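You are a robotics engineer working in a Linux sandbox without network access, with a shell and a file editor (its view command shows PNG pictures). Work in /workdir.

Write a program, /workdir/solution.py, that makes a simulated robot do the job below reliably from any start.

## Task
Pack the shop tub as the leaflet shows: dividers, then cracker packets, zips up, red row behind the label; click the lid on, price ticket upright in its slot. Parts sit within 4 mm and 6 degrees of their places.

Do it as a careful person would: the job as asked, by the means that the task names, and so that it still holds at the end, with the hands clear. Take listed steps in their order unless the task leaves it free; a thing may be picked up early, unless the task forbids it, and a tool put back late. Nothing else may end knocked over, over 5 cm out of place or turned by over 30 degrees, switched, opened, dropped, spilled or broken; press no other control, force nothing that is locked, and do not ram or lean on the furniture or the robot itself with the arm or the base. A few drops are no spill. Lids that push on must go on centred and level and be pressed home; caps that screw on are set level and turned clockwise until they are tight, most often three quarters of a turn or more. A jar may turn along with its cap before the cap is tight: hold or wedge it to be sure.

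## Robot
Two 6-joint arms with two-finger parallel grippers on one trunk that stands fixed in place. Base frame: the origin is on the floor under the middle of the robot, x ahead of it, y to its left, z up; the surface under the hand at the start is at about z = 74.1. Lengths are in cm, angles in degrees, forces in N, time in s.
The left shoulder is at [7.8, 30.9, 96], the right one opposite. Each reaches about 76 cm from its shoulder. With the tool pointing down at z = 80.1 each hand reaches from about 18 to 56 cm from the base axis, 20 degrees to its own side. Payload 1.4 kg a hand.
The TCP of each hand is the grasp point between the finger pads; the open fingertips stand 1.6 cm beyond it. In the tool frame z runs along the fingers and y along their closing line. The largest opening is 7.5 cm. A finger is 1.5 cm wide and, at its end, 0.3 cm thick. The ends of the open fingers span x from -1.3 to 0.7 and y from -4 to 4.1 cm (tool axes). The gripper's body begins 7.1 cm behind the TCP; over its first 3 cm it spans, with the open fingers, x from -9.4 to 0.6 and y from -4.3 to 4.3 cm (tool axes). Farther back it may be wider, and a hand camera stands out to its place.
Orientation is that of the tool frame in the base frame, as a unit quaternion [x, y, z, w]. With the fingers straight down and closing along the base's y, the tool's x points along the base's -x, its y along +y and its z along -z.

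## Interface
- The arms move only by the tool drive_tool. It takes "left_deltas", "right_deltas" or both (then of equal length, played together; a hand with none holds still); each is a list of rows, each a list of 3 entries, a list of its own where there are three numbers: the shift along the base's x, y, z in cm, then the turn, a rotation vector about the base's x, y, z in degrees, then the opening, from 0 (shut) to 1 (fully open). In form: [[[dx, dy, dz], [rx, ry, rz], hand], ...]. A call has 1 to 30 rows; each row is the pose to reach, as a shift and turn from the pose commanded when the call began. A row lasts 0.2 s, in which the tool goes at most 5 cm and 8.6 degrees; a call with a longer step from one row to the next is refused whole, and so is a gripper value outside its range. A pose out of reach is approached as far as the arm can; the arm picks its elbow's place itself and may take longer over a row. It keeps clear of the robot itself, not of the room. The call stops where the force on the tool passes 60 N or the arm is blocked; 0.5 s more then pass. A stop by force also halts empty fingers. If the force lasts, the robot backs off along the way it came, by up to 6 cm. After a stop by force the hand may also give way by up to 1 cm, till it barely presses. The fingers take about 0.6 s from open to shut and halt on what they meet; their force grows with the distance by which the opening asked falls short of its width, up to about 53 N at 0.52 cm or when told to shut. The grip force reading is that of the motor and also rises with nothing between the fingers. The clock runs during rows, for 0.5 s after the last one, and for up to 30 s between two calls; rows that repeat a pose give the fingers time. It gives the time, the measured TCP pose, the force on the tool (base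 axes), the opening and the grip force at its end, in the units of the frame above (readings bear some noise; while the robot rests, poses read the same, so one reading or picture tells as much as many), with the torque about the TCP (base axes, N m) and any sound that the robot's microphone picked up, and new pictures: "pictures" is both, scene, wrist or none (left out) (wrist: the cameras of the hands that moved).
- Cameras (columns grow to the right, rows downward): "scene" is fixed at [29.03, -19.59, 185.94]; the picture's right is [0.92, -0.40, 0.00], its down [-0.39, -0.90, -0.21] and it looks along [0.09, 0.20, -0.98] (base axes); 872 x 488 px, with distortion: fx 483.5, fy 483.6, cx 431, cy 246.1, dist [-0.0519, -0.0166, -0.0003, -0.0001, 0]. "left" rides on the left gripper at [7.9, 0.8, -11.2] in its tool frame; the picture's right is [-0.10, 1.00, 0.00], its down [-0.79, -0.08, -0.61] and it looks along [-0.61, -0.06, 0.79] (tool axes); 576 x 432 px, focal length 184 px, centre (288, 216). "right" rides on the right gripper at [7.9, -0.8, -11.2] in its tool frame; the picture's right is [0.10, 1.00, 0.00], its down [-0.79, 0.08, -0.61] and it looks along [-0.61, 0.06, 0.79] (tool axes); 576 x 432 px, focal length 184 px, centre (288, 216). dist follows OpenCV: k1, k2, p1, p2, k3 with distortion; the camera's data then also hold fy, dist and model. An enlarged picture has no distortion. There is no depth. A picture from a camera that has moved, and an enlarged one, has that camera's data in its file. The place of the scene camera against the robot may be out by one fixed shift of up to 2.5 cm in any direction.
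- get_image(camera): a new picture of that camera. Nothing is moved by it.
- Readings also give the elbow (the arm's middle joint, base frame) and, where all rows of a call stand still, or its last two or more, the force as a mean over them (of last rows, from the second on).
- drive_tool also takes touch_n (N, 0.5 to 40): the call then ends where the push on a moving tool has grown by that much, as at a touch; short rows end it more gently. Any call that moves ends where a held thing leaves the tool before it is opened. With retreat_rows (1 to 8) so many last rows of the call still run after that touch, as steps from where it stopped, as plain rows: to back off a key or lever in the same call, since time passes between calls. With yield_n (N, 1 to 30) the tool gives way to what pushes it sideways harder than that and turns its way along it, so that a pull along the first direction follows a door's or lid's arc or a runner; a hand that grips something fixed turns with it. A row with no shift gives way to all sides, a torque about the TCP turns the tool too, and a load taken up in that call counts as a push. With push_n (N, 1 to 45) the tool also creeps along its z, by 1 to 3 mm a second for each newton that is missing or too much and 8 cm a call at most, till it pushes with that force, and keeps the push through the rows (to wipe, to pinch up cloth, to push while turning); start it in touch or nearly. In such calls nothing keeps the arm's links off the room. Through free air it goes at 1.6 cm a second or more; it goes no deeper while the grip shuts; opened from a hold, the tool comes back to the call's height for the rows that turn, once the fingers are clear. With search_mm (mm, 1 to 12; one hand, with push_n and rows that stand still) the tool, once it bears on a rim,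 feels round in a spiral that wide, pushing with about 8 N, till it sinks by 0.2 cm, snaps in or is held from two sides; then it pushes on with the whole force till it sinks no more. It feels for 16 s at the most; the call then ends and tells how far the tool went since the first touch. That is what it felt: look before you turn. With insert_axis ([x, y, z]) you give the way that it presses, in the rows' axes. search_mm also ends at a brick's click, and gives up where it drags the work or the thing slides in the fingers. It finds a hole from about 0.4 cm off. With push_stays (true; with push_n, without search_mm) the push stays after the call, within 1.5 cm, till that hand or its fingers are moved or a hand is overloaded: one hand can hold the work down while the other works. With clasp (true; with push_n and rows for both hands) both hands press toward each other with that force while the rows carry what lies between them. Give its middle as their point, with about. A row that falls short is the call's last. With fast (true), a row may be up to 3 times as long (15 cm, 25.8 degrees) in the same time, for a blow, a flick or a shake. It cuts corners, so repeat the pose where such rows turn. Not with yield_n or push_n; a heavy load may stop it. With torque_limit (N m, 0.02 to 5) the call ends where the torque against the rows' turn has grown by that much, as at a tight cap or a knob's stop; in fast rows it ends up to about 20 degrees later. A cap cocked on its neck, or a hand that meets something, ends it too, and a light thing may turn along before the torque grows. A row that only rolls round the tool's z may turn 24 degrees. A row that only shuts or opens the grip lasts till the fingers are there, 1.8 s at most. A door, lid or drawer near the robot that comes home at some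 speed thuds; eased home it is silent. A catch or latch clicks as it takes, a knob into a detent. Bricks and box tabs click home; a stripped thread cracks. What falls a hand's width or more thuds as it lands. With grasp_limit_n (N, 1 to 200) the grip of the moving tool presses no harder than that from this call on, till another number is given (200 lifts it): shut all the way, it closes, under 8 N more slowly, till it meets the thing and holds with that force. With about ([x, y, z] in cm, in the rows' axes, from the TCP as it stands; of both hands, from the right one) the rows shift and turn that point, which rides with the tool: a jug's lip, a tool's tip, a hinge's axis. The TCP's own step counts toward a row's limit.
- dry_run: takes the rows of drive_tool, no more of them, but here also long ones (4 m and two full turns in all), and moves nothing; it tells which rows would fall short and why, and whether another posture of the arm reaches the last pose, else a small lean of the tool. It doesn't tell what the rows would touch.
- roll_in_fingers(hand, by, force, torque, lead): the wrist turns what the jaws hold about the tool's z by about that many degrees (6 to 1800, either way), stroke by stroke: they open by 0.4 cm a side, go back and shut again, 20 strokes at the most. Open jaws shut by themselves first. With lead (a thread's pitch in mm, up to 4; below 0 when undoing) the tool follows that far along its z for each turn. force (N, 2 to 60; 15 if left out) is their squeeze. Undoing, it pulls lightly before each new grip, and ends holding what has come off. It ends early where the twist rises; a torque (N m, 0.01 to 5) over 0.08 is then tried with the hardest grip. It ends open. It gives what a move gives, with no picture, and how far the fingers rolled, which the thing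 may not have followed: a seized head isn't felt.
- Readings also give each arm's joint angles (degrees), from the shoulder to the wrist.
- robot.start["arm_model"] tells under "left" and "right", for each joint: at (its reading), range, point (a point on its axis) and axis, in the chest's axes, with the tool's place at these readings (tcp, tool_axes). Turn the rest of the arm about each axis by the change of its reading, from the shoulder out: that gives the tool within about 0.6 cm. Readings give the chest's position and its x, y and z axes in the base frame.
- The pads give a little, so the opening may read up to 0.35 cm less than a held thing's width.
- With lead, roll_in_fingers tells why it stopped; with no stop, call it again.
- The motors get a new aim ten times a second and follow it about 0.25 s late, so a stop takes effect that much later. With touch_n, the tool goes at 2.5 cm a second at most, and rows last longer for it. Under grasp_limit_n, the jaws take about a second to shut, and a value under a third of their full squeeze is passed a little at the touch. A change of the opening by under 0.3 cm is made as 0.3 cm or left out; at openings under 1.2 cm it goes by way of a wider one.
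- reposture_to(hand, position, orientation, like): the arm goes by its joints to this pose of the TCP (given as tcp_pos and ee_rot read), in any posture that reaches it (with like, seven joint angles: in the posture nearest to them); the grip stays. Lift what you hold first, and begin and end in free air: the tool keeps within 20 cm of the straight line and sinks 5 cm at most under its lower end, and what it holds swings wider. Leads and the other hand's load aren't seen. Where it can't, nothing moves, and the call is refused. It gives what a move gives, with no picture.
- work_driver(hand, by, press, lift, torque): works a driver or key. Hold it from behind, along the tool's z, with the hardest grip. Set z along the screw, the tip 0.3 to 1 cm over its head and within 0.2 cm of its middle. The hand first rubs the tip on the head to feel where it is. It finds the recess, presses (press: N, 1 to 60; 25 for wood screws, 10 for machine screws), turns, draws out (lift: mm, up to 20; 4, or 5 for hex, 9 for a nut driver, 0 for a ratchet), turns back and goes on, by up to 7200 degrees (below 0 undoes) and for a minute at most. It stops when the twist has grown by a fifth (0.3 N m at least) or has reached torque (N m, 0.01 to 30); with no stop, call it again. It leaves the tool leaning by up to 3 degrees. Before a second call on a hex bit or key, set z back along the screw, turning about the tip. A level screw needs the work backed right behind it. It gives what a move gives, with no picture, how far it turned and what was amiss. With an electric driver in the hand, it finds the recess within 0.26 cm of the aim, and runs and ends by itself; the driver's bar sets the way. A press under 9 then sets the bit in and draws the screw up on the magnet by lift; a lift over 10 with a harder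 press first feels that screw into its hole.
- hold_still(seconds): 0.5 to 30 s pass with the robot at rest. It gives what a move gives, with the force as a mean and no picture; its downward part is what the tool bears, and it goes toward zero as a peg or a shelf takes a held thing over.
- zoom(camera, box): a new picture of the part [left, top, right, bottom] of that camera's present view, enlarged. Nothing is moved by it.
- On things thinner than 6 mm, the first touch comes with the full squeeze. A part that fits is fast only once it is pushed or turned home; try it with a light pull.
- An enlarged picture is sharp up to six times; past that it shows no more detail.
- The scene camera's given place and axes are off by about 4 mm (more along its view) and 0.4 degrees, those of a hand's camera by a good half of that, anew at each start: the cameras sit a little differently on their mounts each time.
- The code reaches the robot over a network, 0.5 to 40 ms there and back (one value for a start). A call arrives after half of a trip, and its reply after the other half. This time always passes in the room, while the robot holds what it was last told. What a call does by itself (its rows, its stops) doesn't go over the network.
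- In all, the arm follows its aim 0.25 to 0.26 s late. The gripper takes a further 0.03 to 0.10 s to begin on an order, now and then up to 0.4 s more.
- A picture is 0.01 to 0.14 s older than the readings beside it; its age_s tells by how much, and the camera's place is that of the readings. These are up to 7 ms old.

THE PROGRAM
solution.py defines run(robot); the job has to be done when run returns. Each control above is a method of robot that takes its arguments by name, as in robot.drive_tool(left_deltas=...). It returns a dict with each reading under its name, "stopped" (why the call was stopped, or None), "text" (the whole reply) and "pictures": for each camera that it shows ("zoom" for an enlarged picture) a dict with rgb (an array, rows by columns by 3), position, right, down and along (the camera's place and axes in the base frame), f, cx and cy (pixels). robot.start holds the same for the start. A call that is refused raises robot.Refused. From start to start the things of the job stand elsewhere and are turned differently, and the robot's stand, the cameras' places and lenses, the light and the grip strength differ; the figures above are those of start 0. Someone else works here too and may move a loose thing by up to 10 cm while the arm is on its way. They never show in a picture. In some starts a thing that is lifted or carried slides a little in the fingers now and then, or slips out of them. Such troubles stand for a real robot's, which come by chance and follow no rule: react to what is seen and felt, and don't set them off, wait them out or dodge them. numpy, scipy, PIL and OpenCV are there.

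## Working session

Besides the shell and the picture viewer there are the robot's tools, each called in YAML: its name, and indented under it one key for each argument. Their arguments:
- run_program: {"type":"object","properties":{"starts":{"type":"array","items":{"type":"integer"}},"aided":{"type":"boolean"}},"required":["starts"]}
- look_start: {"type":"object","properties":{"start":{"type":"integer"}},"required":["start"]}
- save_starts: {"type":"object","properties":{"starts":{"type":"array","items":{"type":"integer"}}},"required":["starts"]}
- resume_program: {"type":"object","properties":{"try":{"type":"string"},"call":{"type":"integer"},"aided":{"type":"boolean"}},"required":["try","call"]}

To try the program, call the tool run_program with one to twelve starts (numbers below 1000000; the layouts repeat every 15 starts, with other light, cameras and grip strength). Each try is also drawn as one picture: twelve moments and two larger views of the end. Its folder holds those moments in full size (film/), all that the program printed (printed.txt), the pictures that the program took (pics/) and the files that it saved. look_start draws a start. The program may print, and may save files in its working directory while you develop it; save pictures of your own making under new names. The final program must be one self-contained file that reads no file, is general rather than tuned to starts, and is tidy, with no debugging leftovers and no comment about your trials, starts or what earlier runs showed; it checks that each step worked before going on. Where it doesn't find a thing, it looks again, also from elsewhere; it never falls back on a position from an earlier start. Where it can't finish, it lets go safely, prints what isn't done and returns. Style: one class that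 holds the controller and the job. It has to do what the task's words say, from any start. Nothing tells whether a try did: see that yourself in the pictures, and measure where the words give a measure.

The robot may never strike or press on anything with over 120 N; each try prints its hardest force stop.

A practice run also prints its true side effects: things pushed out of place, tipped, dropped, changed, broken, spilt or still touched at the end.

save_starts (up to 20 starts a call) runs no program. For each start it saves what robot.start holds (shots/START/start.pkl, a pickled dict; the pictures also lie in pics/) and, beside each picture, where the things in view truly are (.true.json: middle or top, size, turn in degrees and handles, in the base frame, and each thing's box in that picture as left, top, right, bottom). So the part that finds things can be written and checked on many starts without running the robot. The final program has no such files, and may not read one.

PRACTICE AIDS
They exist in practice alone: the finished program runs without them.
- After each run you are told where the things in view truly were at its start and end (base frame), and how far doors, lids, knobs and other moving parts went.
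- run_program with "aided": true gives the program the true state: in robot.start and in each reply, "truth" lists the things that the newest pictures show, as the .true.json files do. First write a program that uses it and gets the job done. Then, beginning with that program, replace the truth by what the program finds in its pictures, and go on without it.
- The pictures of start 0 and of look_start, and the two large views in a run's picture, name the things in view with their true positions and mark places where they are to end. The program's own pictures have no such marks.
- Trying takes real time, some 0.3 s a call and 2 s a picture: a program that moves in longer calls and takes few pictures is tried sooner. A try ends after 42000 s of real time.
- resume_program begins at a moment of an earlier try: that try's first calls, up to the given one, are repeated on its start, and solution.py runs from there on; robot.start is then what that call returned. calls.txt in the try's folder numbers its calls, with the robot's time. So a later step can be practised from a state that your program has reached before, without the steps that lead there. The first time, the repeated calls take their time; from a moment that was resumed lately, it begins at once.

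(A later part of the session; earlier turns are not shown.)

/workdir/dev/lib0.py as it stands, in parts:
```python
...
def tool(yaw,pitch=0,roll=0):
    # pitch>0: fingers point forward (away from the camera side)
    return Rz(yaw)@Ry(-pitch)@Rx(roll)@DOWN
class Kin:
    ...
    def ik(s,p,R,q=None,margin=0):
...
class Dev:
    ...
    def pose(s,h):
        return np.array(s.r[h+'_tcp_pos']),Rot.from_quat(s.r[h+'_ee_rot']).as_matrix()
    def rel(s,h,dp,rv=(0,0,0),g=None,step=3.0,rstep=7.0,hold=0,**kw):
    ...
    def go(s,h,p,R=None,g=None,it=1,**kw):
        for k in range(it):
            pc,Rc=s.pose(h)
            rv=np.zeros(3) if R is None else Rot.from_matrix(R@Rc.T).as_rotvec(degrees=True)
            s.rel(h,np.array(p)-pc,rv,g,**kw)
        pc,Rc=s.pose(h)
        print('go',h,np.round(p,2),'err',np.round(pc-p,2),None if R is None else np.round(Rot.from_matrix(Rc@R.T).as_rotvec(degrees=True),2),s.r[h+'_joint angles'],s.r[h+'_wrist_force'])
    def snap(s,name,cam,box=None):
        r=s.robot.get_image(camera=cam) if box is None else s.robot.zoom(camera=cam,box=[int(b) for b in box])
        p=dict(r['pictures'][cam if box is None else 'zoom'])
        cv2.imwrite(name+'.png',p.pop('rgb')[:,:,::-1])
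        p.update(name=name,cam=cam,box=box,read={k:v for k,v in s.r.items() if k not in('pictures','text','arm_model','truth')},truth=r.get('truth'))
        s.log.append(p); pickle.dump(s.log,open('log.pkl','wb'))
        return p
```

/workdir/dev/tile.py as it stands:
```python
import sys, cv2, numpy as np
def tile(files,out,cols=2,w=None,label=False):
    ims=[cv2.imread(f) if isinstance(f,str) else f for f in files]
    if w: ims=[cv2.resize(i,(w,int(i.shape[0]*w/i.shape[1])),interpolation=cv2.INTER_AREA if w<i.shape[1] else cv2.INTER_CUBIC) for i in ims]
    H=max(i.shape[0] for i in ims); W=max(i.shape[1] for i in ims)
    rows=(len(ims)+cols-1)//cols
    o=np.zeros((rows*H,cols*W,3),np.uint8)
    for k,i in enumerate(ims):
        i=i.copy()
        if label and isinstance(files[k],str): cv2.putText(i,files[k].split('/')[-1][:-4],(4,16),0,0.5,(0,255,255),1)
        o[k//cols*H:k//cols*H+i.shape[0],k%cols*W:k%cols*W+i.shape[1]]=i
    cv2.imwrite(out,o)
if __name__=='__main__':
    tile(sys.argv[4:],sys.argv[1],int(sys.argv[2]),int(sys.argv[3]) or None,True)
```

View /workdir/dev/a.png

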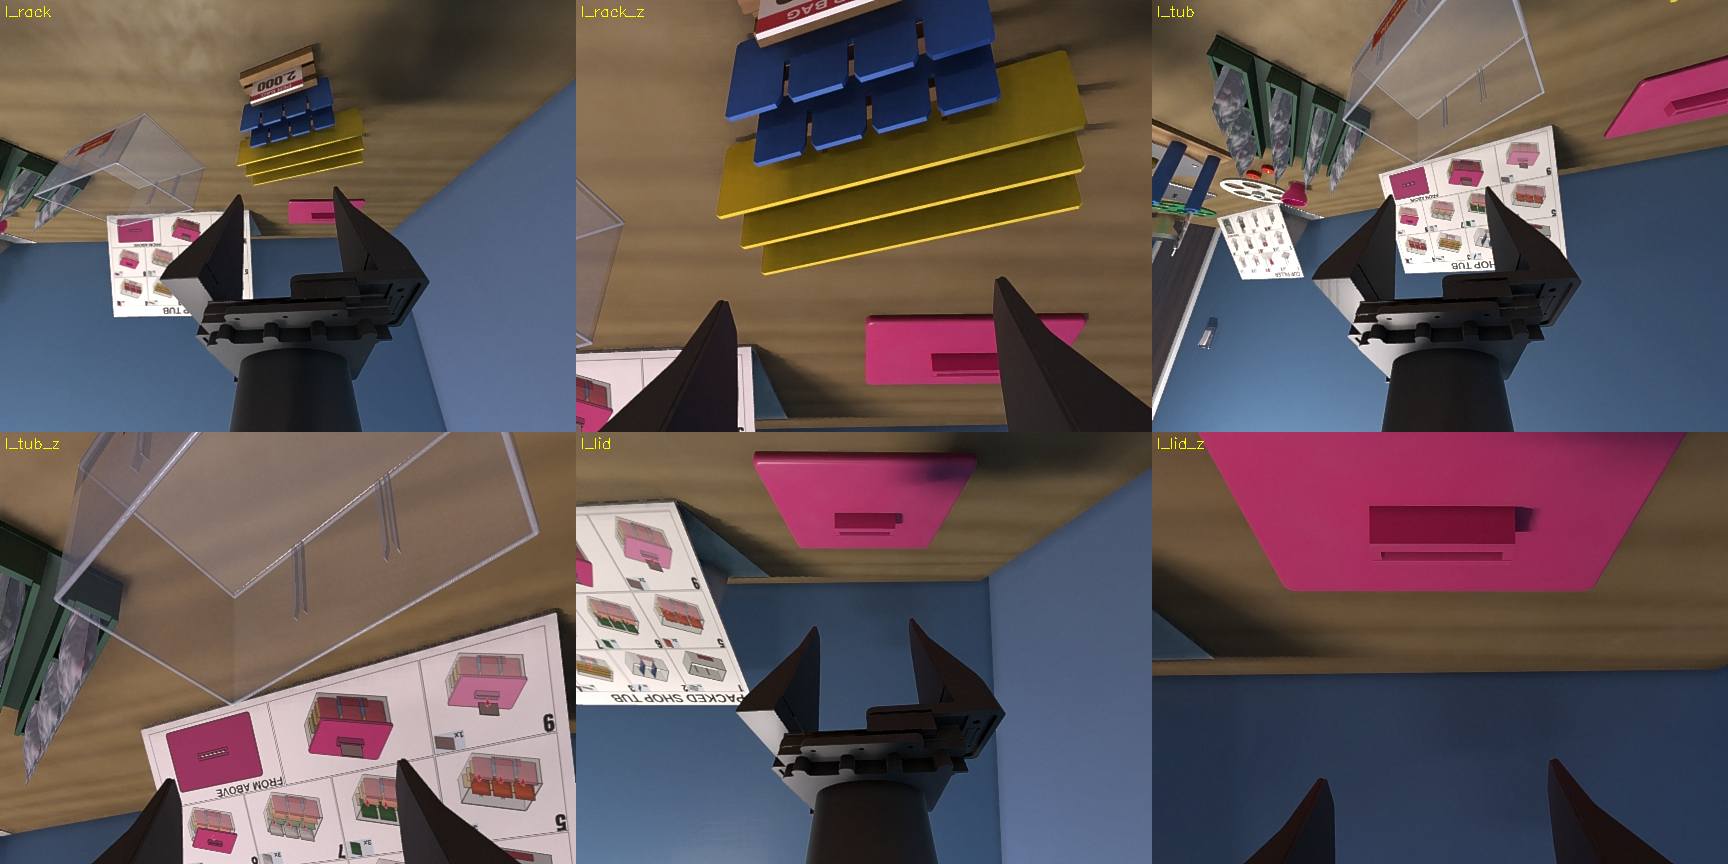

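View /workdir/dev/b.png

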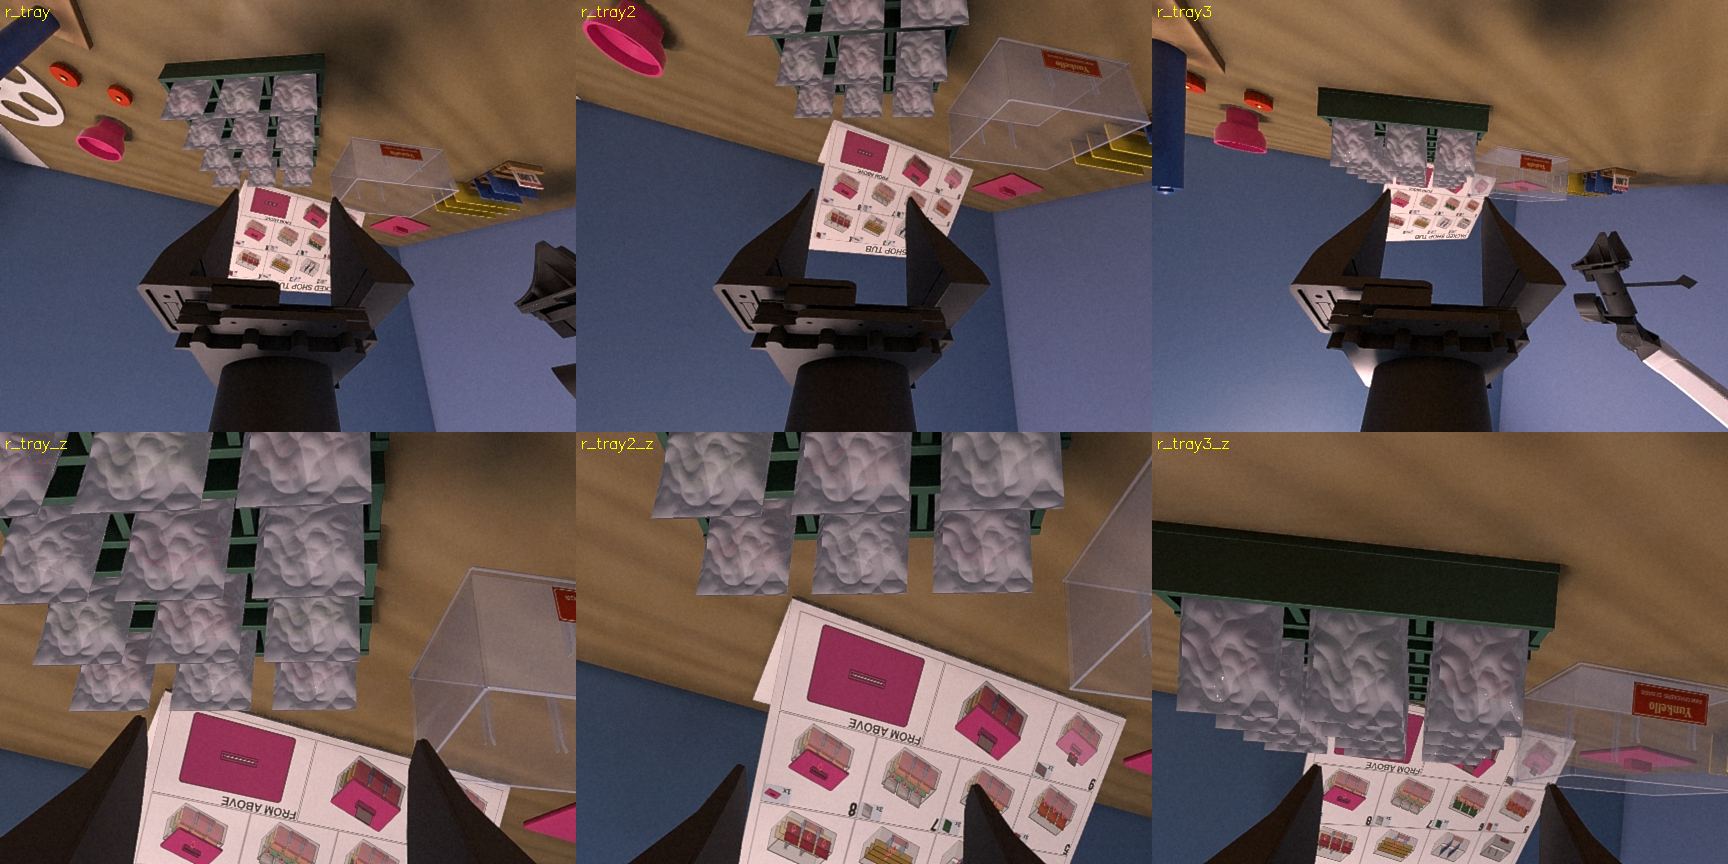

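```bash
cd /workdir; cat > dev/pat.py <<'E'
import json, numpy as np
for s in range(15):
    T=json.load(open(f'shots/{s}/pics/000_scene.true.json'))['things']
    pk=[t for t in T if 'packet' in t['name']]
    P=np.array([t['centre'][:2] for t in pk]); c=P.mean(0); a=np.radians(pk[0]['yaw'])
    u=np.array([np.cos(a),np.sin(a)]); v=np.array([-u[1],u[0]])
    L=np.c_[(P-c)@u,(P-c)@v]
    g=[['']*3 for _ in range(4)]
    for t,l in zip(pk,L): g[int(round(l[1]/4.8+1.5))][int(round(l[0]/6.8+1))]=t['name'][0]
    print(s,' '.join(''.join(r) for r in g), np.abs(L[:,0]).sum()/8, np.abs(L[:,1]).sum()/12, [t['size'] for t in T if 'tub' in t['name']])
E
python3 dev/pat.py; cat > dev/e1.py <<'E'
def run(robot):
    D=Dev(robot)
    def zat(name,cam,P,half):
        p=D.robot.get_image(camera=cam)['pictures'][cam]
        d=np.array(P)-p['position']; z=d@p['along']
        u=p['cx']+p['f']*(d@p['right'])/z; v=p['cy']+p['f']*(d@p['down'])/z
        D.snap(name,cam,[max(0,u-half),max(0,v-half*.75),u+half,v+half*.75])
    D.go('right',[45,-28,96],tool(20,10),it=1)
    D.go('right',[52,-28,90],tool(30,10),it=2)
    D.snap('r1','right'); zat('r1z','right',[50,-29,81],90)
    D.go('right',[52,-28,90],tool(90,0),it=2)
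    D.go('right',[52,-24,88],tool(118,0),it=2)
    D.snap('r2','right'); zat('r2z','right',[54,-30,81],90)
    D.go('right',[45,-30,98],tool(60,0),it=2)
    D.go('right',[35,-15,92],tool(90,0),it=2)
    D.go('left',[22,12,95],tool(-60,45),it=2)
    D.snap('l1','left')
    D.go('right',[35,-5,95],tool(0,0),it=2)
    D.snap('l2','left')
    D.go('right',[35,-5,95],tool(0,0),g=0,it=2)
    D.snap('l3','left'); D.snap('r3','right')
    zat('sz','scene',[55,-29,82],72)
E
cat dev/lib0.py dev/e1.py > solution.py
```

```text
0 ogr wrw gog rwo 6.607301030482124 4.63336125373448 [[18.2, 11.5, 9.3]]
1 ogr wrw gog rwo 6.654745947313161 4.667620555208176 [[18.3, 11.6, 9.3]]
2 ogr wrw gog rwo 6.7970643736175695 4.763490920826029 [[18.7, 11.8, 9.5]]
3 ogr wrw gog rwo 7.0561417954583305 4.955510989485956 [[19.4, 12.3, 9.9]]
4 ogr wrw gog rwo 6.725286872022405 4.736270398786457 [[18.5, 11.7, 9.5]]
5 ogr wrw gog rwo 7.087880735328112 4.978268756234857 [[19.5, 12.4, 10.0]]
6 ogr wrw gog rwo 6.881126521711568 4.838968884757727 [[18.9, 12.0, 9.7]]
7 ogr wrw gog rwo 6.743525272636969 4.744213367408819 [[18.6, 11.8, 9.5]]
8 ogr wrw gog rwo 6.9211381149320745 4.879010181058592 [[19.1, 12.1, 9.8]]
9 ogr wrw gog rwo 7.094123993505462 4.98124752519083 [[19.5, 12.4, 10.0]]
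10 ogr wrw gog rwo 6.644838753709533 4.669640442206197 [[18.3, 11.6, 9.3]]
11 ogr wrw gog rwo 6.635109608476139 4.658827978182012 [[18.3, 11.6, 9.3]]
12 ogr wrw gog rwo 6.77302297494652 4.754393614301505 [[18.6, 11.8, 9.5]]
13 ogr wrw gog rwo 6.714961719840046 4.712307244927322 [[18.5, 11.7, 9.4]]
14 ogr wrw gog rwo 6.759605655951477 4.741695956692067 [[18.6, 11.8, 9.5]]
```

run_program:
  starts: [4]

```text
start 4: the program ran to its end; ended at 24 s after 29 calls; force stops 0; side effects: none; picture: runs/005_start4/film.png
truly, at the start (base frame, cm): shop tub middle [53.6, -2.4, 78.6], turned -71.0 degrees; red cracker packet middle [53.7, -30.5, 78.6], turned -60.0 degrees; red cracker packet middle [58.5, -19.9, 78.6], turned -60.0 degrees; red cracker packet middle [53.0, -38.7, 78.6], turned -60.0 degrees; orange cracker packet middle [46.3, -27.1, 78.6], turned -60.0 degrees; orange cracker packet middle [65.3, -31.5, 78.6], turned -60.0 degrees; orange cracker packet middle [57.8, -28.1, 78.6], turned -60.0 degrees; green cracker packet middle [54.5, -22.3, 78.6], turned -60.0 degrees; green cracker packet middle [49.7, -32.9, 78.6], turned -60.0 degrees; green cracker packet middle [61.2, -33.9, 78.6], turned -60.0 degrees; white cracker packet middle [61.9, -25.7, 78.6], turned -60.0 degrees; white cracker packet middle [50.4, -24.7, 78.6], turned -60.0 degrees; white cracker packet middle [57.1, -36.3, 78.6], turned -60.0 degrees; short divider middle [42.9, 23.7, 77.1], turned -74.0 degrees; short divider middle [45.3, 24.4, 77.1], turned -74.0 degrees; long divider middle [47.6, 25.1, 77.1], turned -74.0 degrees
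truly, at the end (base frame, cm): shop tub middle [53.6, -2.4, 78.6], turned -71.0 degrees; red cracker packet middle [53.7, -30.5, 78.6], turned -60.0 degrees; red cracker packet middle [58.5, -19.9, 78.6], turned -60.0 degrees; red cracker packet middle [53.0, -38.7, 78.6], turned -60.0 degrees; orange cracker packet middle [46.3, -27.1, 78.6], turned -60.0 degrees; orange cracker packet middle [65.3, -31.5, 78.6], turned -60.0 degrees; orange cracker packet middle [57.8, -28.1, 78.6], turned -60.0 degrees; green cracker packet middle [54.5, -22.3, 78.6], turned -60.0 degrees; green cracker packet middle [49.7, -32.9, 78.6], turned -60.0 degrees; green cracker packet middle [61.2, -33.9, 78.6], turned -60.0 degrees; white cracker packet middle [61.9, -25.7, 78.6], turned -60.0 degrees; white cracker packet middle [50.4, -24.7, 78.6], turned -60.0 degrees; white cracker packet middle [57.1, -36.3, 78.6], turned -60.0 degrees; short divider middle [42.9, 23.7, 77.1], turned -74.0 degrees; short divider middle [45.3, 24.4, 77.1], turned -74.0 degrees; long divider middle [47.6, 25.1, 77.1], turned -74.0 degrees
go right [ 45 -28  96] err [-0.04 -0.03  0.01] [-0.34  0.05 -0.38] [3.6, 26.9, 0.0, 74.8, 68.7, 87.5, -15.8] [-2.3, 0.2, -0.5]
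go right [ 52 -28  90] err [-0.1   0.03 -0.15] [0.1  0.17 0.26] [3.3, 45.8, 0.0, 58.1, 67.3, 85.3, -26.7] [0.4, -0.4, -1.1]
go right [ 52 -28  90] err [ 0.01 -0.02  0.12] [-0.16  0.    0.16] [8.0, 46.8, 0.0, 56.9, 76.4, 90.2, -82.2] [-1.5, -0.5, -0.8]
go right [ 52 -24  88] err [0.06 0.08 0.02] [-0.12 -0.2  -0.01] [12.8, 43.0, 0.0, 68.1, 68.7, 90.2, -105.2] [-0.3, -0.7, -0.4]
go right [ 45 -30  98] err [0.06 0.   0.12] [ 0.07 -0.36 -0.25] [5.3, 33.1, 0.0, 61.4, 85.1, 90.0, -54.6] [-2.1, -0.4, -0.2]
go right [ 35 -15  92] err [-0.03  0.   -0.06] [-0.08 -0.08  0.  ] [33.9, 18.0, 0.0, 97.5, 64.4, 90.1, -56.1] [-0.1, 0.4, -0.1]
go left [22 12 95] err [0.03 0.03 0.05] [ 0.08 -0.07  0.2 ] [42.0, -38.9, 0.0, 145.6, 29.8, 77.6, -12.8] [0.3, 0.5, -0.4]
go right [35 -5 95] err [-0.01  0.07  0.06] [-0.23  0.   -0.11] [37.0, 33.5, 0.0, 67.9, 78.7, 90.2, 37.0] [1.0, 0.6, -0.8]
go right [35 -5 95] err [-0.04 -0.03 -0.02] [-0.11  0.   -0.11] [36.8, 33.3, 0.0, 68.4, 78.4, 90.1, 36.9] [-0.5, -0.1, 0.9]
```

```bash
cd /workdir; R=runs/005_start4; python3 dev/tile.py dev/a.png 3 0 $R/{r1,r1z,r2,r2z,l1,l2,l3,r3}.png; python3 - <<'E'
import cv2,numpy as np
o=[]
for n in ['r1z','r2z','sz']:
    im=cv2.imread(f'runs/005_start4/{n}.png')
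    lab=cv2.cvtColor(im.astype(np.float32)/255,cv2.COLOR_BGR2Lab)
    lab[...,1:]=cv2.GaussianBlur(lab[...,1:],(0,0),1.5)
    m=(np.abs(lab[...,2])<8)&(lab[...,0]>30)
    lab[...,1:]=(lab[...,1:]-np.median(lab[m][:,1:],0))*6
    o.append(cv2.resize((cv2.cvtColor(lab,cv2.COLOR_Lab2BGR)*255).astype(np.uint8),None,fx=432/im.shape[0],fy=432/im.shape[0]))
cv2.imwrite('dev/b.png',np.hstack(o))
E
```

```text
(no output)
```

View /workdir/dev/a.png

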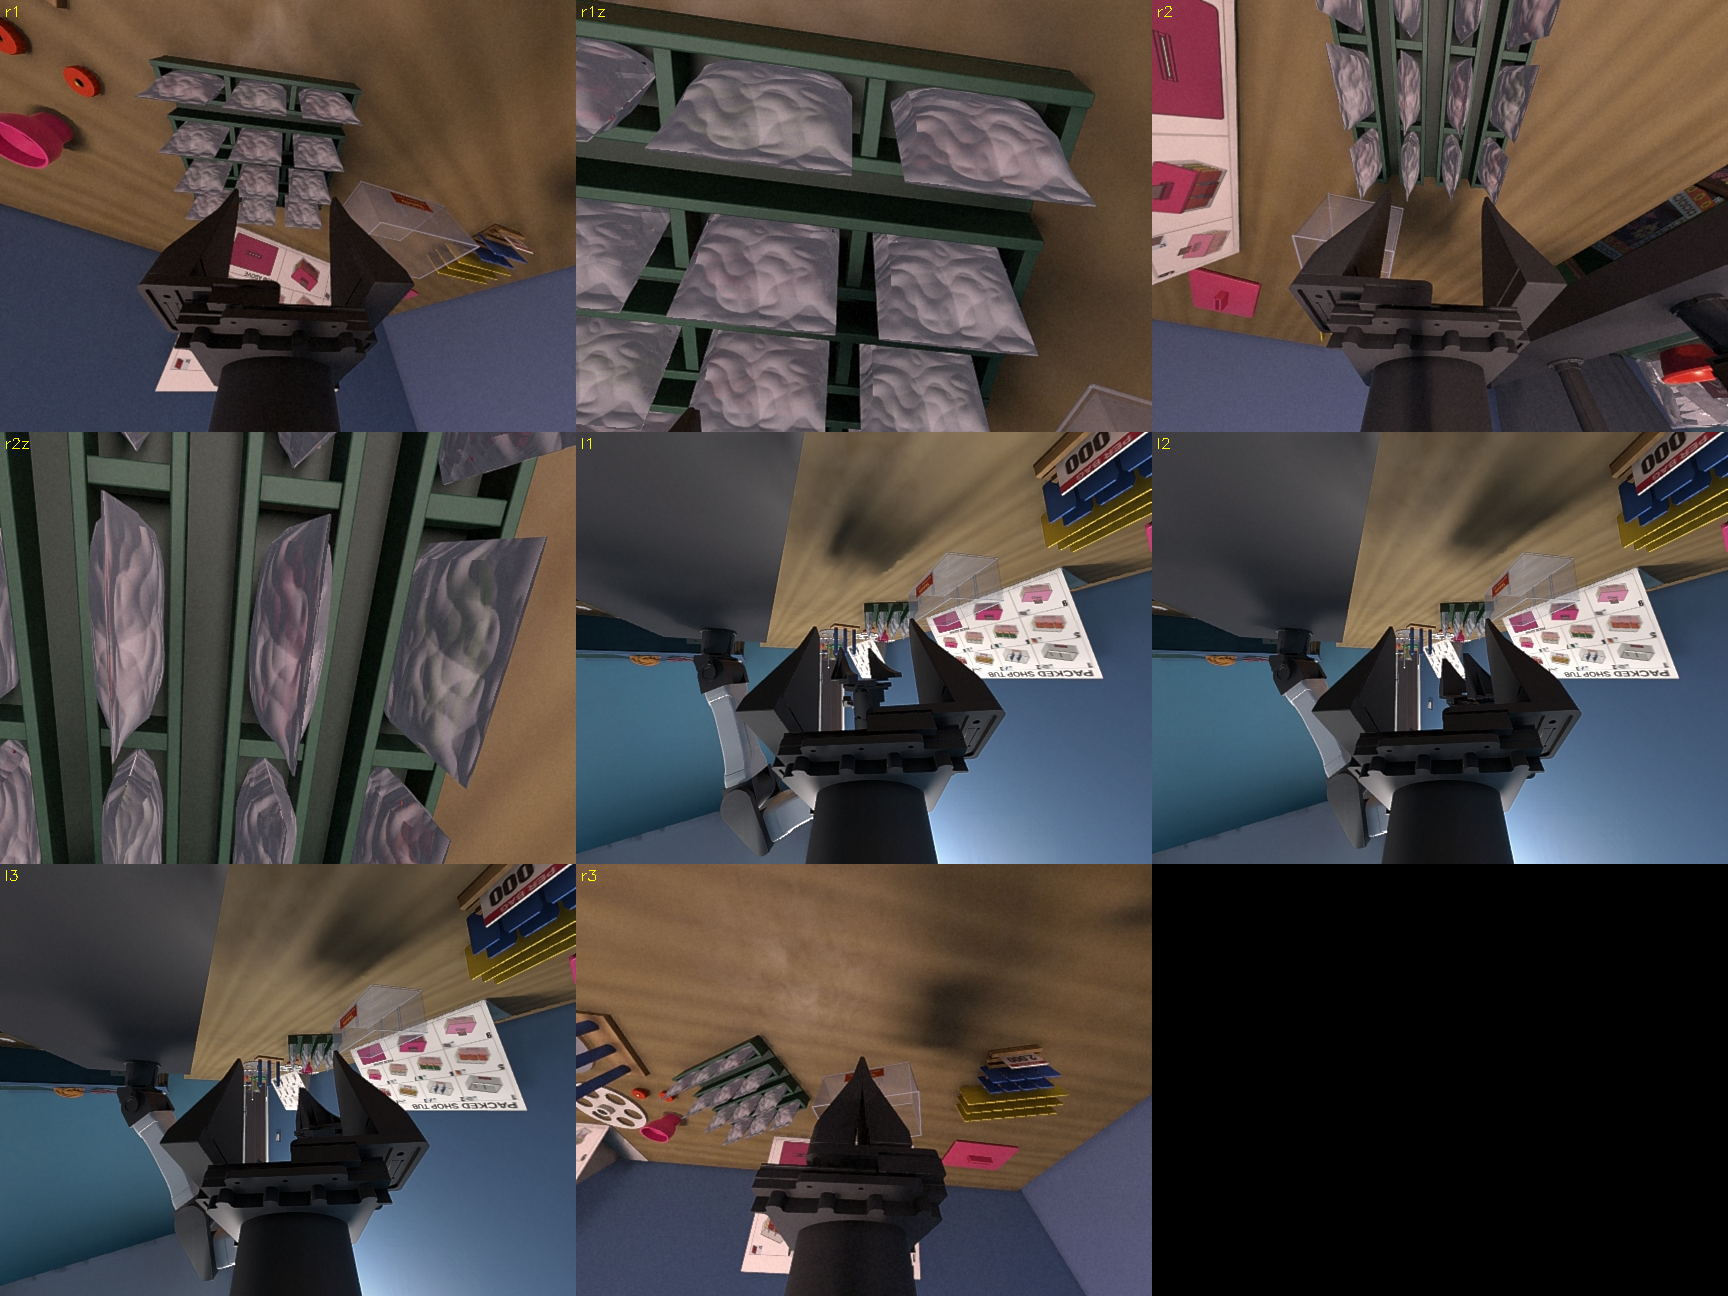

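View /workdir/dev/b.png

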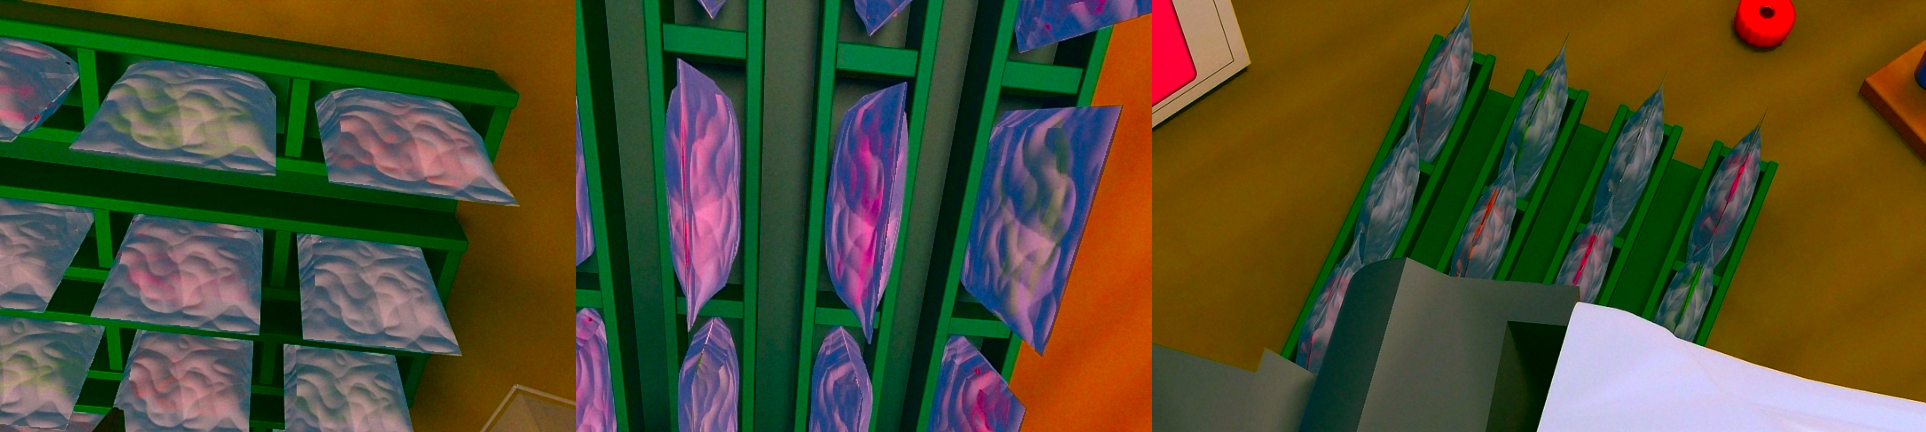

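```bash
cd /workdir; cat > dev/e1.py <<'E'
def run(robot):
    D=Dev(robot)
    def zat(name,cam,P,half):
        p=D.robot.get_image(camera=cam)['pictures'][cam]
        d=np.array(P)-p['position']; z=d@p['along']
        u=p['cx']+p['f']*(d@p['right'])/z; v=p['cy']+p['f']*(d@p['down'])/z
        D.snap(name,cam,[max(0,u-half),max(0,v-half*.75),u+half,v+half*.75])
    def grip(h,g,**k):
        D.rel(h,[0,0,0],g=g,hold=4,**k); print('  grip',D.r[h+'_grip_width'],D.r[h+'_finger_force'],D.r[h+'_wrist_force'])
    # finger side view
    D.go('left',[35,20,98],tool(0),it=1)
    D.go('right',[38,-16,97],tool(0,0),it=1)
    D.go('left',[38,2,90],tool(-90,25),it=2,g=1)
    zat('f_side','left',D.pose('right')[0]+[2,0,5],75)
    D.go('right',[38,-16,97],tool(90,0),it=2,g=0.3)
    zat('f_front','left',D.pose('right')[0]+[0,0,5],75)
    D.go('left',[35,15,98],tool(-30),it=1)
    D.go('right',[50.4,-24.7,90],tool(120-4,0),it=2,g=0.5)
    for z in (83.8,83.2,82.5,81.8,81,80):
        D.go('right',[50.4,-24.7,z],tool(120-4,0),it=2,g=0.5)
        grip('right',0,grasp_limit_n=4)
        if z in(82.5,80): zat('pk%d'%z,'right',D.pose('right')[0],70)
        grip('right',0.5)
    D.go('right',[50.4,-24.7,95],tool(120-4,0),it=1,g=0.5)
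    D.go('right',[40,-30,98],tool(40,0),it=1,g=0.5)
    # tub: front wall middle
    c=np.array([53.6,-2.4]); n=np.array([np.cos(np.radians(19)),np.sin(np.radians(19))]); u=np.array([-n[1],n[0]])
    w=c+u*9.15
    D.go('left',[*w,92],tool(19),it=2,g=0.5)
    D.go('left',[*w,82.5],tool(19),it=2,g=0.5)
    zat('tub1','left',D.pose('left')[0],100)
    grip('left',0,grasp_limit_n=15)
    D.go('left',[*(w+[-8,0]),82.7],tool(10),it=1,step=1)
    D.go('left',[*(w+[-15,2]),82.7],tool(0),it=1,step=1)
    grip('left',0.5)
    D.rel('left',[0,0,12])
    D.snap('s','scene')
E
cat dev/lib0.py dev/e1.py > solution.py
```

```text
(no output)
```

run_program:
  starts: [4]
  aided: true

```text
start 4: the program ran to its end; ended at 75 s after 55 calls; force stops 0; side effects: none; picture: runs/006_start4/film.png
truly, at the start (base frame, cm): shop tub middle [53.6, -2.4, 78.6], turned -71.0 degrees; red cracker packet middle [53.7, -30.5, 78.6], turned -60.0 degrees; red cracker packet middle [58.5, -19.9, 78.6], turned -60.0 degrees; red cracker packet middle [53.0, -38.7, 78.6], turned -60.0 degrees; orange cracker packet middle [46.3, -27.1, 78.6], turned -60.0 degrees; orange cracker packet middle [65.3, -31.5, 78.6], turned -60.0 degrees; orange cracker packet middle [57.8, -28.1, 78.6], turned -60.0 degrees; green cracker packet middle [54.5, -22.3, 78.6], turned -60.0 degrees; green cracker packet middle [49.7, -32.9, 78.6], turned -60.0 degrees; green cracker packet middle [61.2, -33.9, 78.6], turned -60.0 degrees; white cracker packet middle [61.9, -25.7, 78.6], turned -60.0 degrees; white cracker packet middle [50.4, -24.7, 78.6], turned -60.0 degrees; white cracker packet middle [57.1, -36.3, 78.6], turned -60.0 degrees; short divider middle [42.9,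 23.7, 77.1], turned -74.0 degrees; short divider middle [45.3, 24.4, 77.1], turned -74.0 degrees; long divider middle [47.6, 25.1, 77.1], turned -74.0 degrees
truly, at the end (base frame, cm): shop tub middle [59.9, -2.9, 78.6], turned -72.0 degrees; red cracker packet middle [53.7, -30.5, 78.6], turned -60.0 degrees; red cracker packet middle [58.5, -19.9, 78.6], turned -60.0 degrees; red cracker packet middle [53.0, -38.7, 78.6], turned -60.0 degrees; orange cracker packet middle [46.3, -27.1, 78.6], turned -60.0 degrees; orange cracker packet middle [65.3, -31.5, 78.6], turned -60.0 degrees; orange cracker packet middle [57.8, -28.1, 78.6], turned -60.0 degrees; green cracker packet middle [54.5, -22.3, 78.6], turned -60.0 degrees; green cracker packet middle [49.7, -32.9, 78.6], turned -60.0 degrees; green cracker packet middle [61.2, -33.9, 78.6], turned -60.0 degrees; white cracker packet middle [61.9, -25.7, 78.6], turned -60.0 degrees; white cracker packet middle [50.3, -24.7, 78.6], turned -62.0 degrees; white cracker packet middle [57.1, -36.3, 78.6], turned -60.0 degrees; short divider middle [42.9, 23.7, 77.1], turned -74.0 degrees; short divider middle [45.3, 24.4, 77.1], turned -74.0 degrees; long divider middle [47.6, 25.1, 77.1], turned -74.0 degrees
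27.0, 0.0, 89.2, 48.0, 70.5, -49.3] [-0.7, -0.2, -0.2]
go right [ 38 -16  97] err [ 0.02 -0.03 -0.03] [ 0.16 -0.    0.  ] [29.8, 21.4, 0.0, 81.3, 77.2, 89.9, -60.2] [-1.3, -0.6, 0.9]
go left [35 15 98] err [-0.14  0.06 -0.16] [-0.66  0.18 -0.49] [27.5, 21.4, 0.0, 79.4, 79.1, 89.4, -3.0] [-0.7, 0.6, -0.3]
go right [ 50.4 -24.7  90. ] err [ 0.05  0.05 -0.02] [-0.12 -0.19 -0.01] [12.4, 38.4, 0.0, 71.6, 69.9, 90.2, -103.6] [-1.2, -0.1, -1.4]
go right [ 50.4 -24.7  83.8] err [ 0.   -0.03 -0.09] [-0.07  0.32 -0.01] [12.2, 41.9, 0.0, 80.1, 58.3, 90.0, -103.8] [-1.4, -0.8, 0.3]
  grip 0.05 47.0 [0.7, -0.3, 3.1]
  grip 3.77 0.0 [-1.5, -0.1, -0.1]
go right [ 50.4 -24.7  83.2] err [-0.08 -0.03 -0.2 ] [-0.23  0.28 -0.01] [12.4, 42.3, 0.0, 81.2, 56.8, 90.2, -103.6] [0.5, -0.4, -0.4]
  grip 0.38 7.1 [0.2, -0.8, 1.5]
  grip 3.79 0.2 [-0.3, 0.0, 1.2]
go right [ 50.4 -24.7  82.5] err [-0.1   0.01 -0.04] [-0.16 -0.04 -0.11] [12.4, 42.5, 0.0, 82.2, 55.4, 90.1, -103.5] [1.3, 0.5, -0.3]
  grip 1.06 4.6 [0.3, -0.5, 2.8]
  grip 3.74 0.1 [-1.5, 0.0, 0.1]
go right [ 50.4 -24.7  81.8] err [-0.06  0.02 -0.1 ] [-0.22 -0.13 -0.01] [12.4, 43.2, 0.0, 82.8, 54.0, 90.2, -103.6] [-0.6, -0.8, 0.3]
  grip 1.44 5.9 [0.5, -0.2, 1.3]
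  grip 3.72 0.1 [-0.4, -0.5, 0.1]
go right [ 50.4 -24.7  81. ] err [ 0.05  0.05 -0.07] [ 0.12  0.19 -0.27] [12.3, 44.3, 0.0, 82.6, 53.2, 89.9, -103.4] [-0.3, 0.3, 0.8]
  grip 1.87 2.0 [-0.8, -0.4, 0.6]
  grip 3.77 0.0 [0.7, 0.4, -0.1]
go right [ 50.4 -24.7  80. ] err [0.   0.02 0.  ] [-0.26  0.02  0.24] [12.4, 44.9, 0.0, 84.0, 51.2, 90.2, -103.8] [1.7, -0.1, -0.8]
  grip 1.8 5.4 [-1.1, 0.2, 1.0]
  grip 3.79 0.1 [0.9, 0.1, -0.4]
go right [ 50.4 -24.7  95. ] err [-0.01 -0.01  0.01] [-0.22 -0.13  0.3 ] [12.4, 38.1, 0.0, 60.7, 81.2, 90.3, -103.9] [-1.6, -0.5, -0.2]
go right [ 40 -30  98] err [-0.09  0.04 -0.12] [0.14 0.29 0.35] [4.4, 23.0, 0.0, 77.2, 80.1, 89.8, -35.9] [1.2, 0.8, 0.4]
go left [50.62  6.25 92.  ] err [-6.59  3.58  2.29] [ -0.23  -0.74 -20.37] [25.6, 49.4, 0.0, 42.6, 87.3, 90.1, 24.2] [-0.7, 0.7, 0.0]
go left [50.62  6.25 82.5 ] err [-1.29  0.67  2.24] [-0.3  -0.98 -4.07] [24.8, 73.2, 0.0, 18.7, 87.1, 90.1, 39.7] [-0.7, 0.2, -0.1]
  grip 0.0 41.7 [-0.8, -0.3, -0.2]
go left [42.62  6.25 82.7 ] err [-0.56  0.3  -0.1 ] [0.48 1.08 0.21] [29.3, 50.5, 0.0, 67.5, 63.1, 90.0, 39.5] [0.3, 0.1, -0.4]
go left [35.62  8.25 82.7 ] err [ 0.21 -0.01  0.  ] [-0.11  0.    0.34] [32.4, 36.3, 0.0, 92.1, 51.5, 89.9, 32.7] [-0.2, -0.8, -0.4]
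  grip 3.79 0.1 [-0.6, 0.8, 0.6]
```

```bash
cd /workdir; R=runs/006_start4; ls $R; python3 dev/tile.py dev/a.png 3 576 $R/{f_side,f_front,pk82,pk80,tub1,s}.png; python3 - <<'E'
import pickle
for p in pickle.load(open('/workdir/runs/006_start4/log.pkl','rb')):
    print(p['name'],p['read']['time_s'],[ (t['name'],t['centre'],t['yaw']) for t in p['truth'] if 'cracker' not in t['name']])
E
```

```text
calls.txt
f_front.png
f_side.png
film
film.png
log.pkl
pics
pk80.png
pk82.png
printed.txt
s.png
solution.py
tub1.png
f_side 7.4 [('shop tub', [53.6, -2.4, 78.6], -71.0), ('short divider', [42.9, 23.7, 77.1], -74.0), ('short divider', [45.3, 24.4, 77.1], -74.0), ('long divider', [47.6, 25.1, 77.1], -74.0)]
f_front 11.5 [('shop tub', [53.6, -2.4, 78.6], -71.0), ('short divider', [42.9, 23.7, 77.1], -74.0), ('short divider', [45.3, 24.4, 77.1], -74.0), ('long divider', [47.6, 25.1, 77.1], -74.0)]
pk82 35.2 [('shop tub', [53.6, -2.4, 78.6], -71.0), ('short divider', [42.9, 23.7, 77.1], -74.0), ('short divider', [45.3, 24.4, 77.1], -74.0), ('long divider', [47.6, 25.1, 77.1], -74.0)]
pk80 53.5 [('shop tub', [53.6, -2.4, 78.6], -71.0), ('short divider', [42.9, 23.7, 77.1], -74.0), ('short divider', [45.3, 24.4, 77.1], -74.0), ('long divider', [47.6, 25.1, 77.1], -74.0)]
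tub1 64.0 [('shop tub', [59.9, -2.9, 78.6], -72.0), ('short divider', [42.9, 23.7, 77.1], -74.0), ('short divider', [45.3, 24.4, 77.1], -74.0), ('long divider', [47.6, 25.1, 77.1], -74.0)]
s 74.6 [('shop tub', [59.9, -2.9, 78.6], -72.0), ('short divider', [42.9, 23.7, 77.1], -74.0), ('short divider', [45.3, 24.4, 77.1], -74.0), ('long divider', [47.6, 25.1, 77.1], -74.0)]
```

View /workdir/dev/a.png

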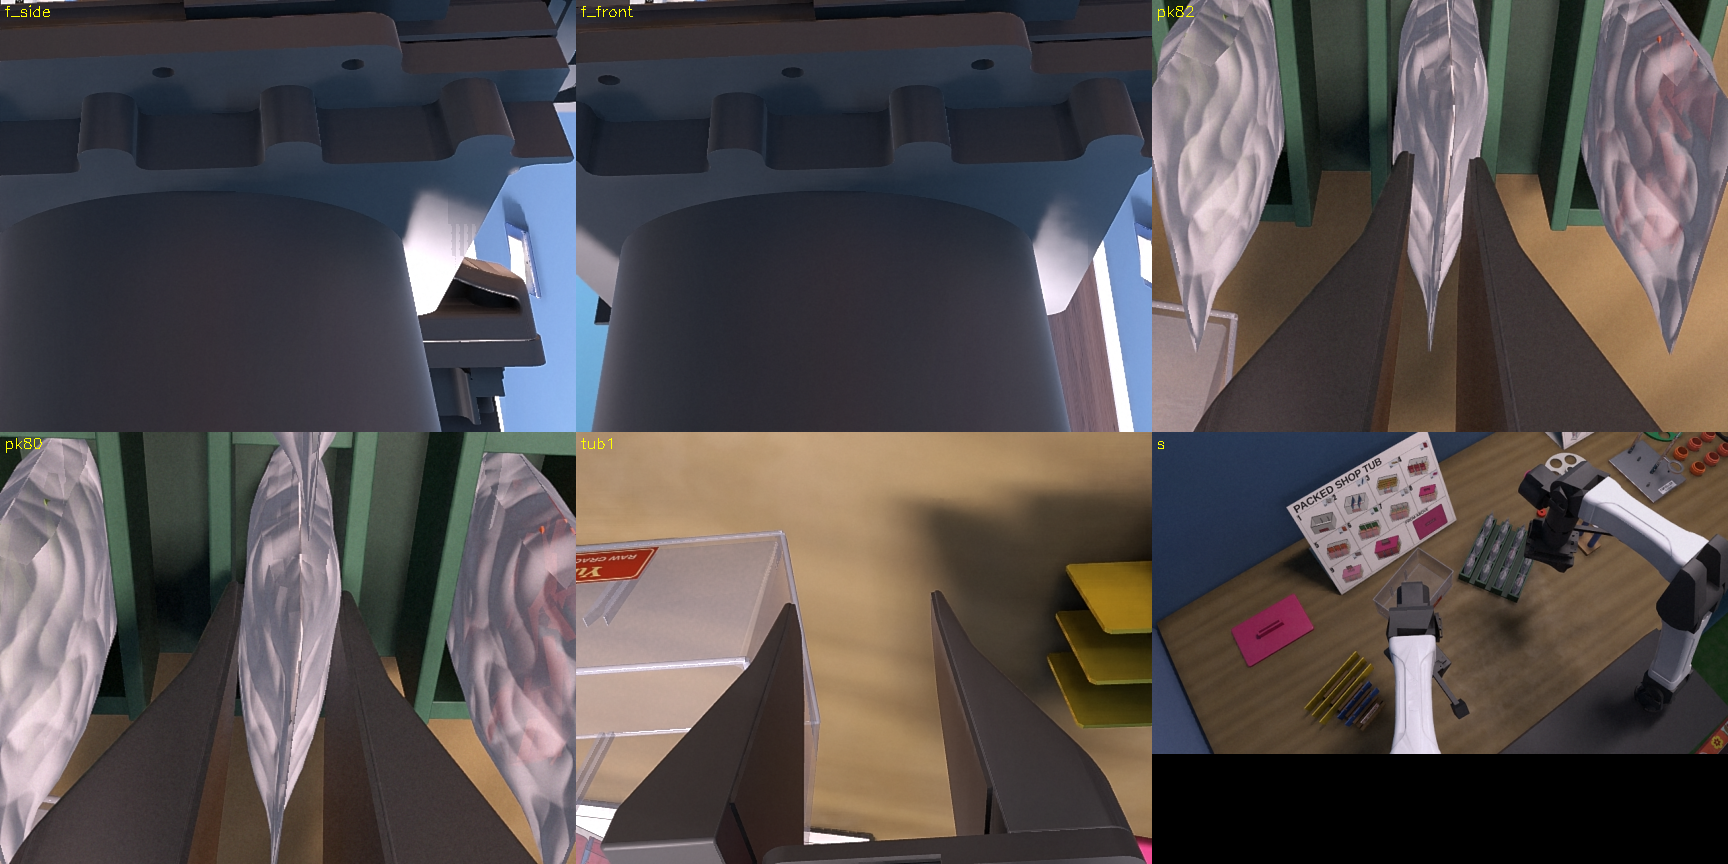

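View /workdir/runs/006_start4/film.png

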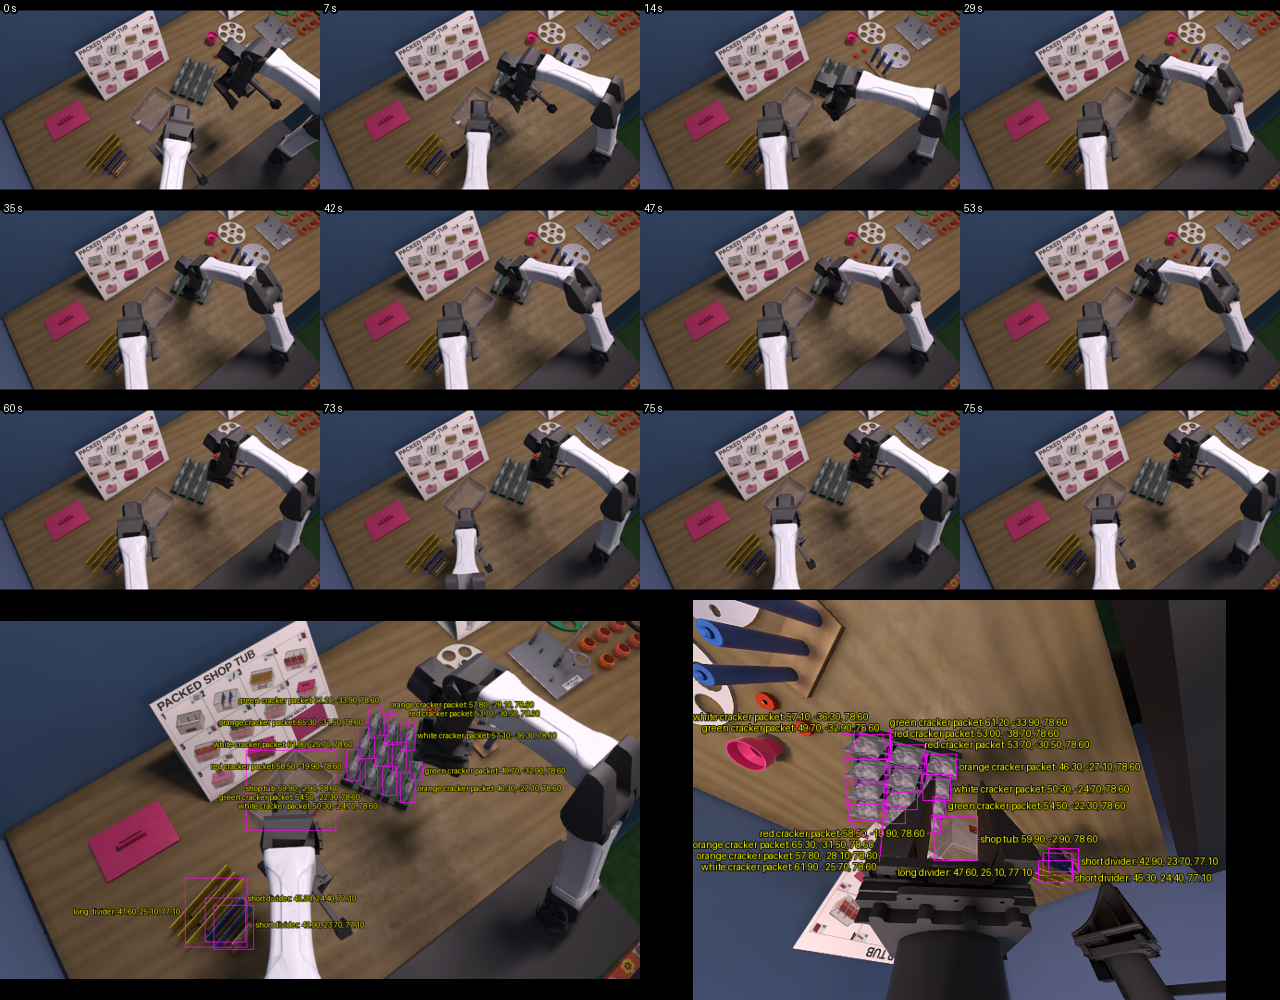

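```bash
cd /workdir; cat >> dev/lib0.py <<'E'
    def zat(s,name,cam,P,half,aspect=None):
        if cam=='scene': p=s.robot.start['pictures']['scene']; pos=p['position']; A=np.array([p['right'],p['down'],p['along']]); W,H=872,488
        else:
            p=s.robot.start['pictures'][cam]; p0=np.array(s.robot.start[cam+'_tcp_pos']); R0=Rot.from_quat(s.robot.start[cam+'_ee_rot']).as_matrix()
            p1,R1=s.pose(cam); M=R1@R0.T; pos=p1+M@(p['position']-p0); A=np.array([p['right'],p['down'],p['along']])@M.T; W,H=576,432
        d=A@(np.array(P)-pos); u=p['cx']+p['f']*d[0]/d[2]; v=p['cy']+p['f']*d[1]/d[2]
        hh=half*H/W; u=np.clip(u,half,W-half); v=np.clip(v,hh,H-hh)
        return s.snap(name,cam,[u-half,v-hh,u+half,v+hh])
    def view(s,h,P,yaw,pitch,roll,d,off=14,zmin=87,g=None):
        R=tool(yaw,pitch,roll); ray=R@np.array([-np.sin(np.radians(off)),0,np.cos(np.radians(off))])
        p=np.array(P)-d*ray+R@np.array([-7.9,0,11.2])
        if p[2]<zmin: p-=ray*(zmin-p[2])/-ray[2]
        K=Kin(s.robot.start,h); q,e=K.ik(p,R,margin=3)
        if e>0.1: print('skip',h,P,yaw,pitch,roll); return False
        s.go(h,p,R,g=g,it=1); return True
E
cat > dev/e1.py <<'E'
def run(robot):
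    D=Dev(robot)
    T=robot.start['truth']
    tub=np.array(T[0]['centre']); tray=np.mean([t['centre'] for t in T if 'cracker' in t['name']],0); rack=np.array(T[14]['centre'])
    D.go('left',[25,45,100],tool(0)); D.go('right',[25,-45,100],tool(0))
    D.zat('s_tub','scene',tub,85); D.zat('s_tray','scene',tray,125); D.zat('s_rack','scene',rack,100); D.zat('s_lid','scene',[74.6,33.2,75],85)
    D.snap('s_all','scene',[0,0,872,488])
    for h in ('left','right'):
        for g in (1,.5,0.15,0,1):
            D.rel(h,[0,0,0],g=g,hold=4); D.snap(f'f_{h}_{g}',h,[198,150,378,285])
    rng=np.random.default_rng(1); n=0
    for yaw,pitch,roll,d in [(0,0,0,22),(0,20,0,22),(0,40,0,22),(40,10,0,22),(80,0,0,24),(100,15,0,24),(50,10,-20,24),(0,10,-15,28),(-40,20,0,22),(-78,0,0,20),(-100,10,0,20),(-60,-10,10,26),(-20,30,10,30),(12,55,0,16)]:
        if D.view('left',rack,yaw,pitch,roll,d): D.zat(f'rack{n}','left',rack,144); n+=1
    n=0
    for yaw,pitch,roll,d in [(0,40,0,20),(15,45,0,16),(-15,50,0,16),(0,55,0,22)]:
        if D.view('left',[74.6,33.2,75],yaw,pitch,roll,d,zmin=84): D.zat(f'lid{n}','left',[74.6,33.2,75],144); n+=1
    D.go('left',[45,25,100],tool(0,20)); n=0
    for yaw,pitch,roll,d in [(-30,35,0,22),(-60,35,0,22),(-10,45,0,22),(-40,50,0,26)]:
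        if D.view('left',tub,yaw,pitch,roll,d,zmin=91): D.zat(f'tubl{n}','left',tub,170); n+=1
    D.go('left',[30,30,100],tool(0,10)); D.go('right',[40,-30,100],tool(0,10)); n=0
    for yaw,pitch,roll,d in [(0,10,0,24),(-39,20,0,24),(-39,45,0,24),(-80,10,0,24),(-110,0,0,24),(-20,0,10,30),(20,10,0,24),(51,0,0,22),(51,20,0,24),(90,10,0,24),(30,30,-15,28),(0,40,0,22)]:
        if D.view('right',tray,yaw,pitch,roll,d,zmin=91): D.zat(f'tray{n}','right',tray,170); n+=1
    n=0
    for yaw,pitch,roll,d in [(25,25,0,22),(63,25,0,20),(0,35,0,20),(-20,45,0,20),(25,50,0,22)]:
        if D.view('right',tub,yaw,pitch,roll,d,zmin=90): D.zat(f'tubr{n}','right',tub,170); n+=1
    # each hand seen from the other
    D.go('right',[38,-14,100],tool(0,0),g=1)
    D.go('left',[38,12,100],tool(-45,0))
    D.go('left',[38,3,100],tool(-90,45))
    D.zat('side','left',D.pose('right')[0]+[2,0,4],110)
    D.go('right',[38,-20,100],tool(90,0),g=0.3)
    D.zat('front','left',D.pose('right')[0]+[0,0,4],110)
E
cat dev/lib0.py dev/e1.py > solution.py
```

```text
(no output)
```

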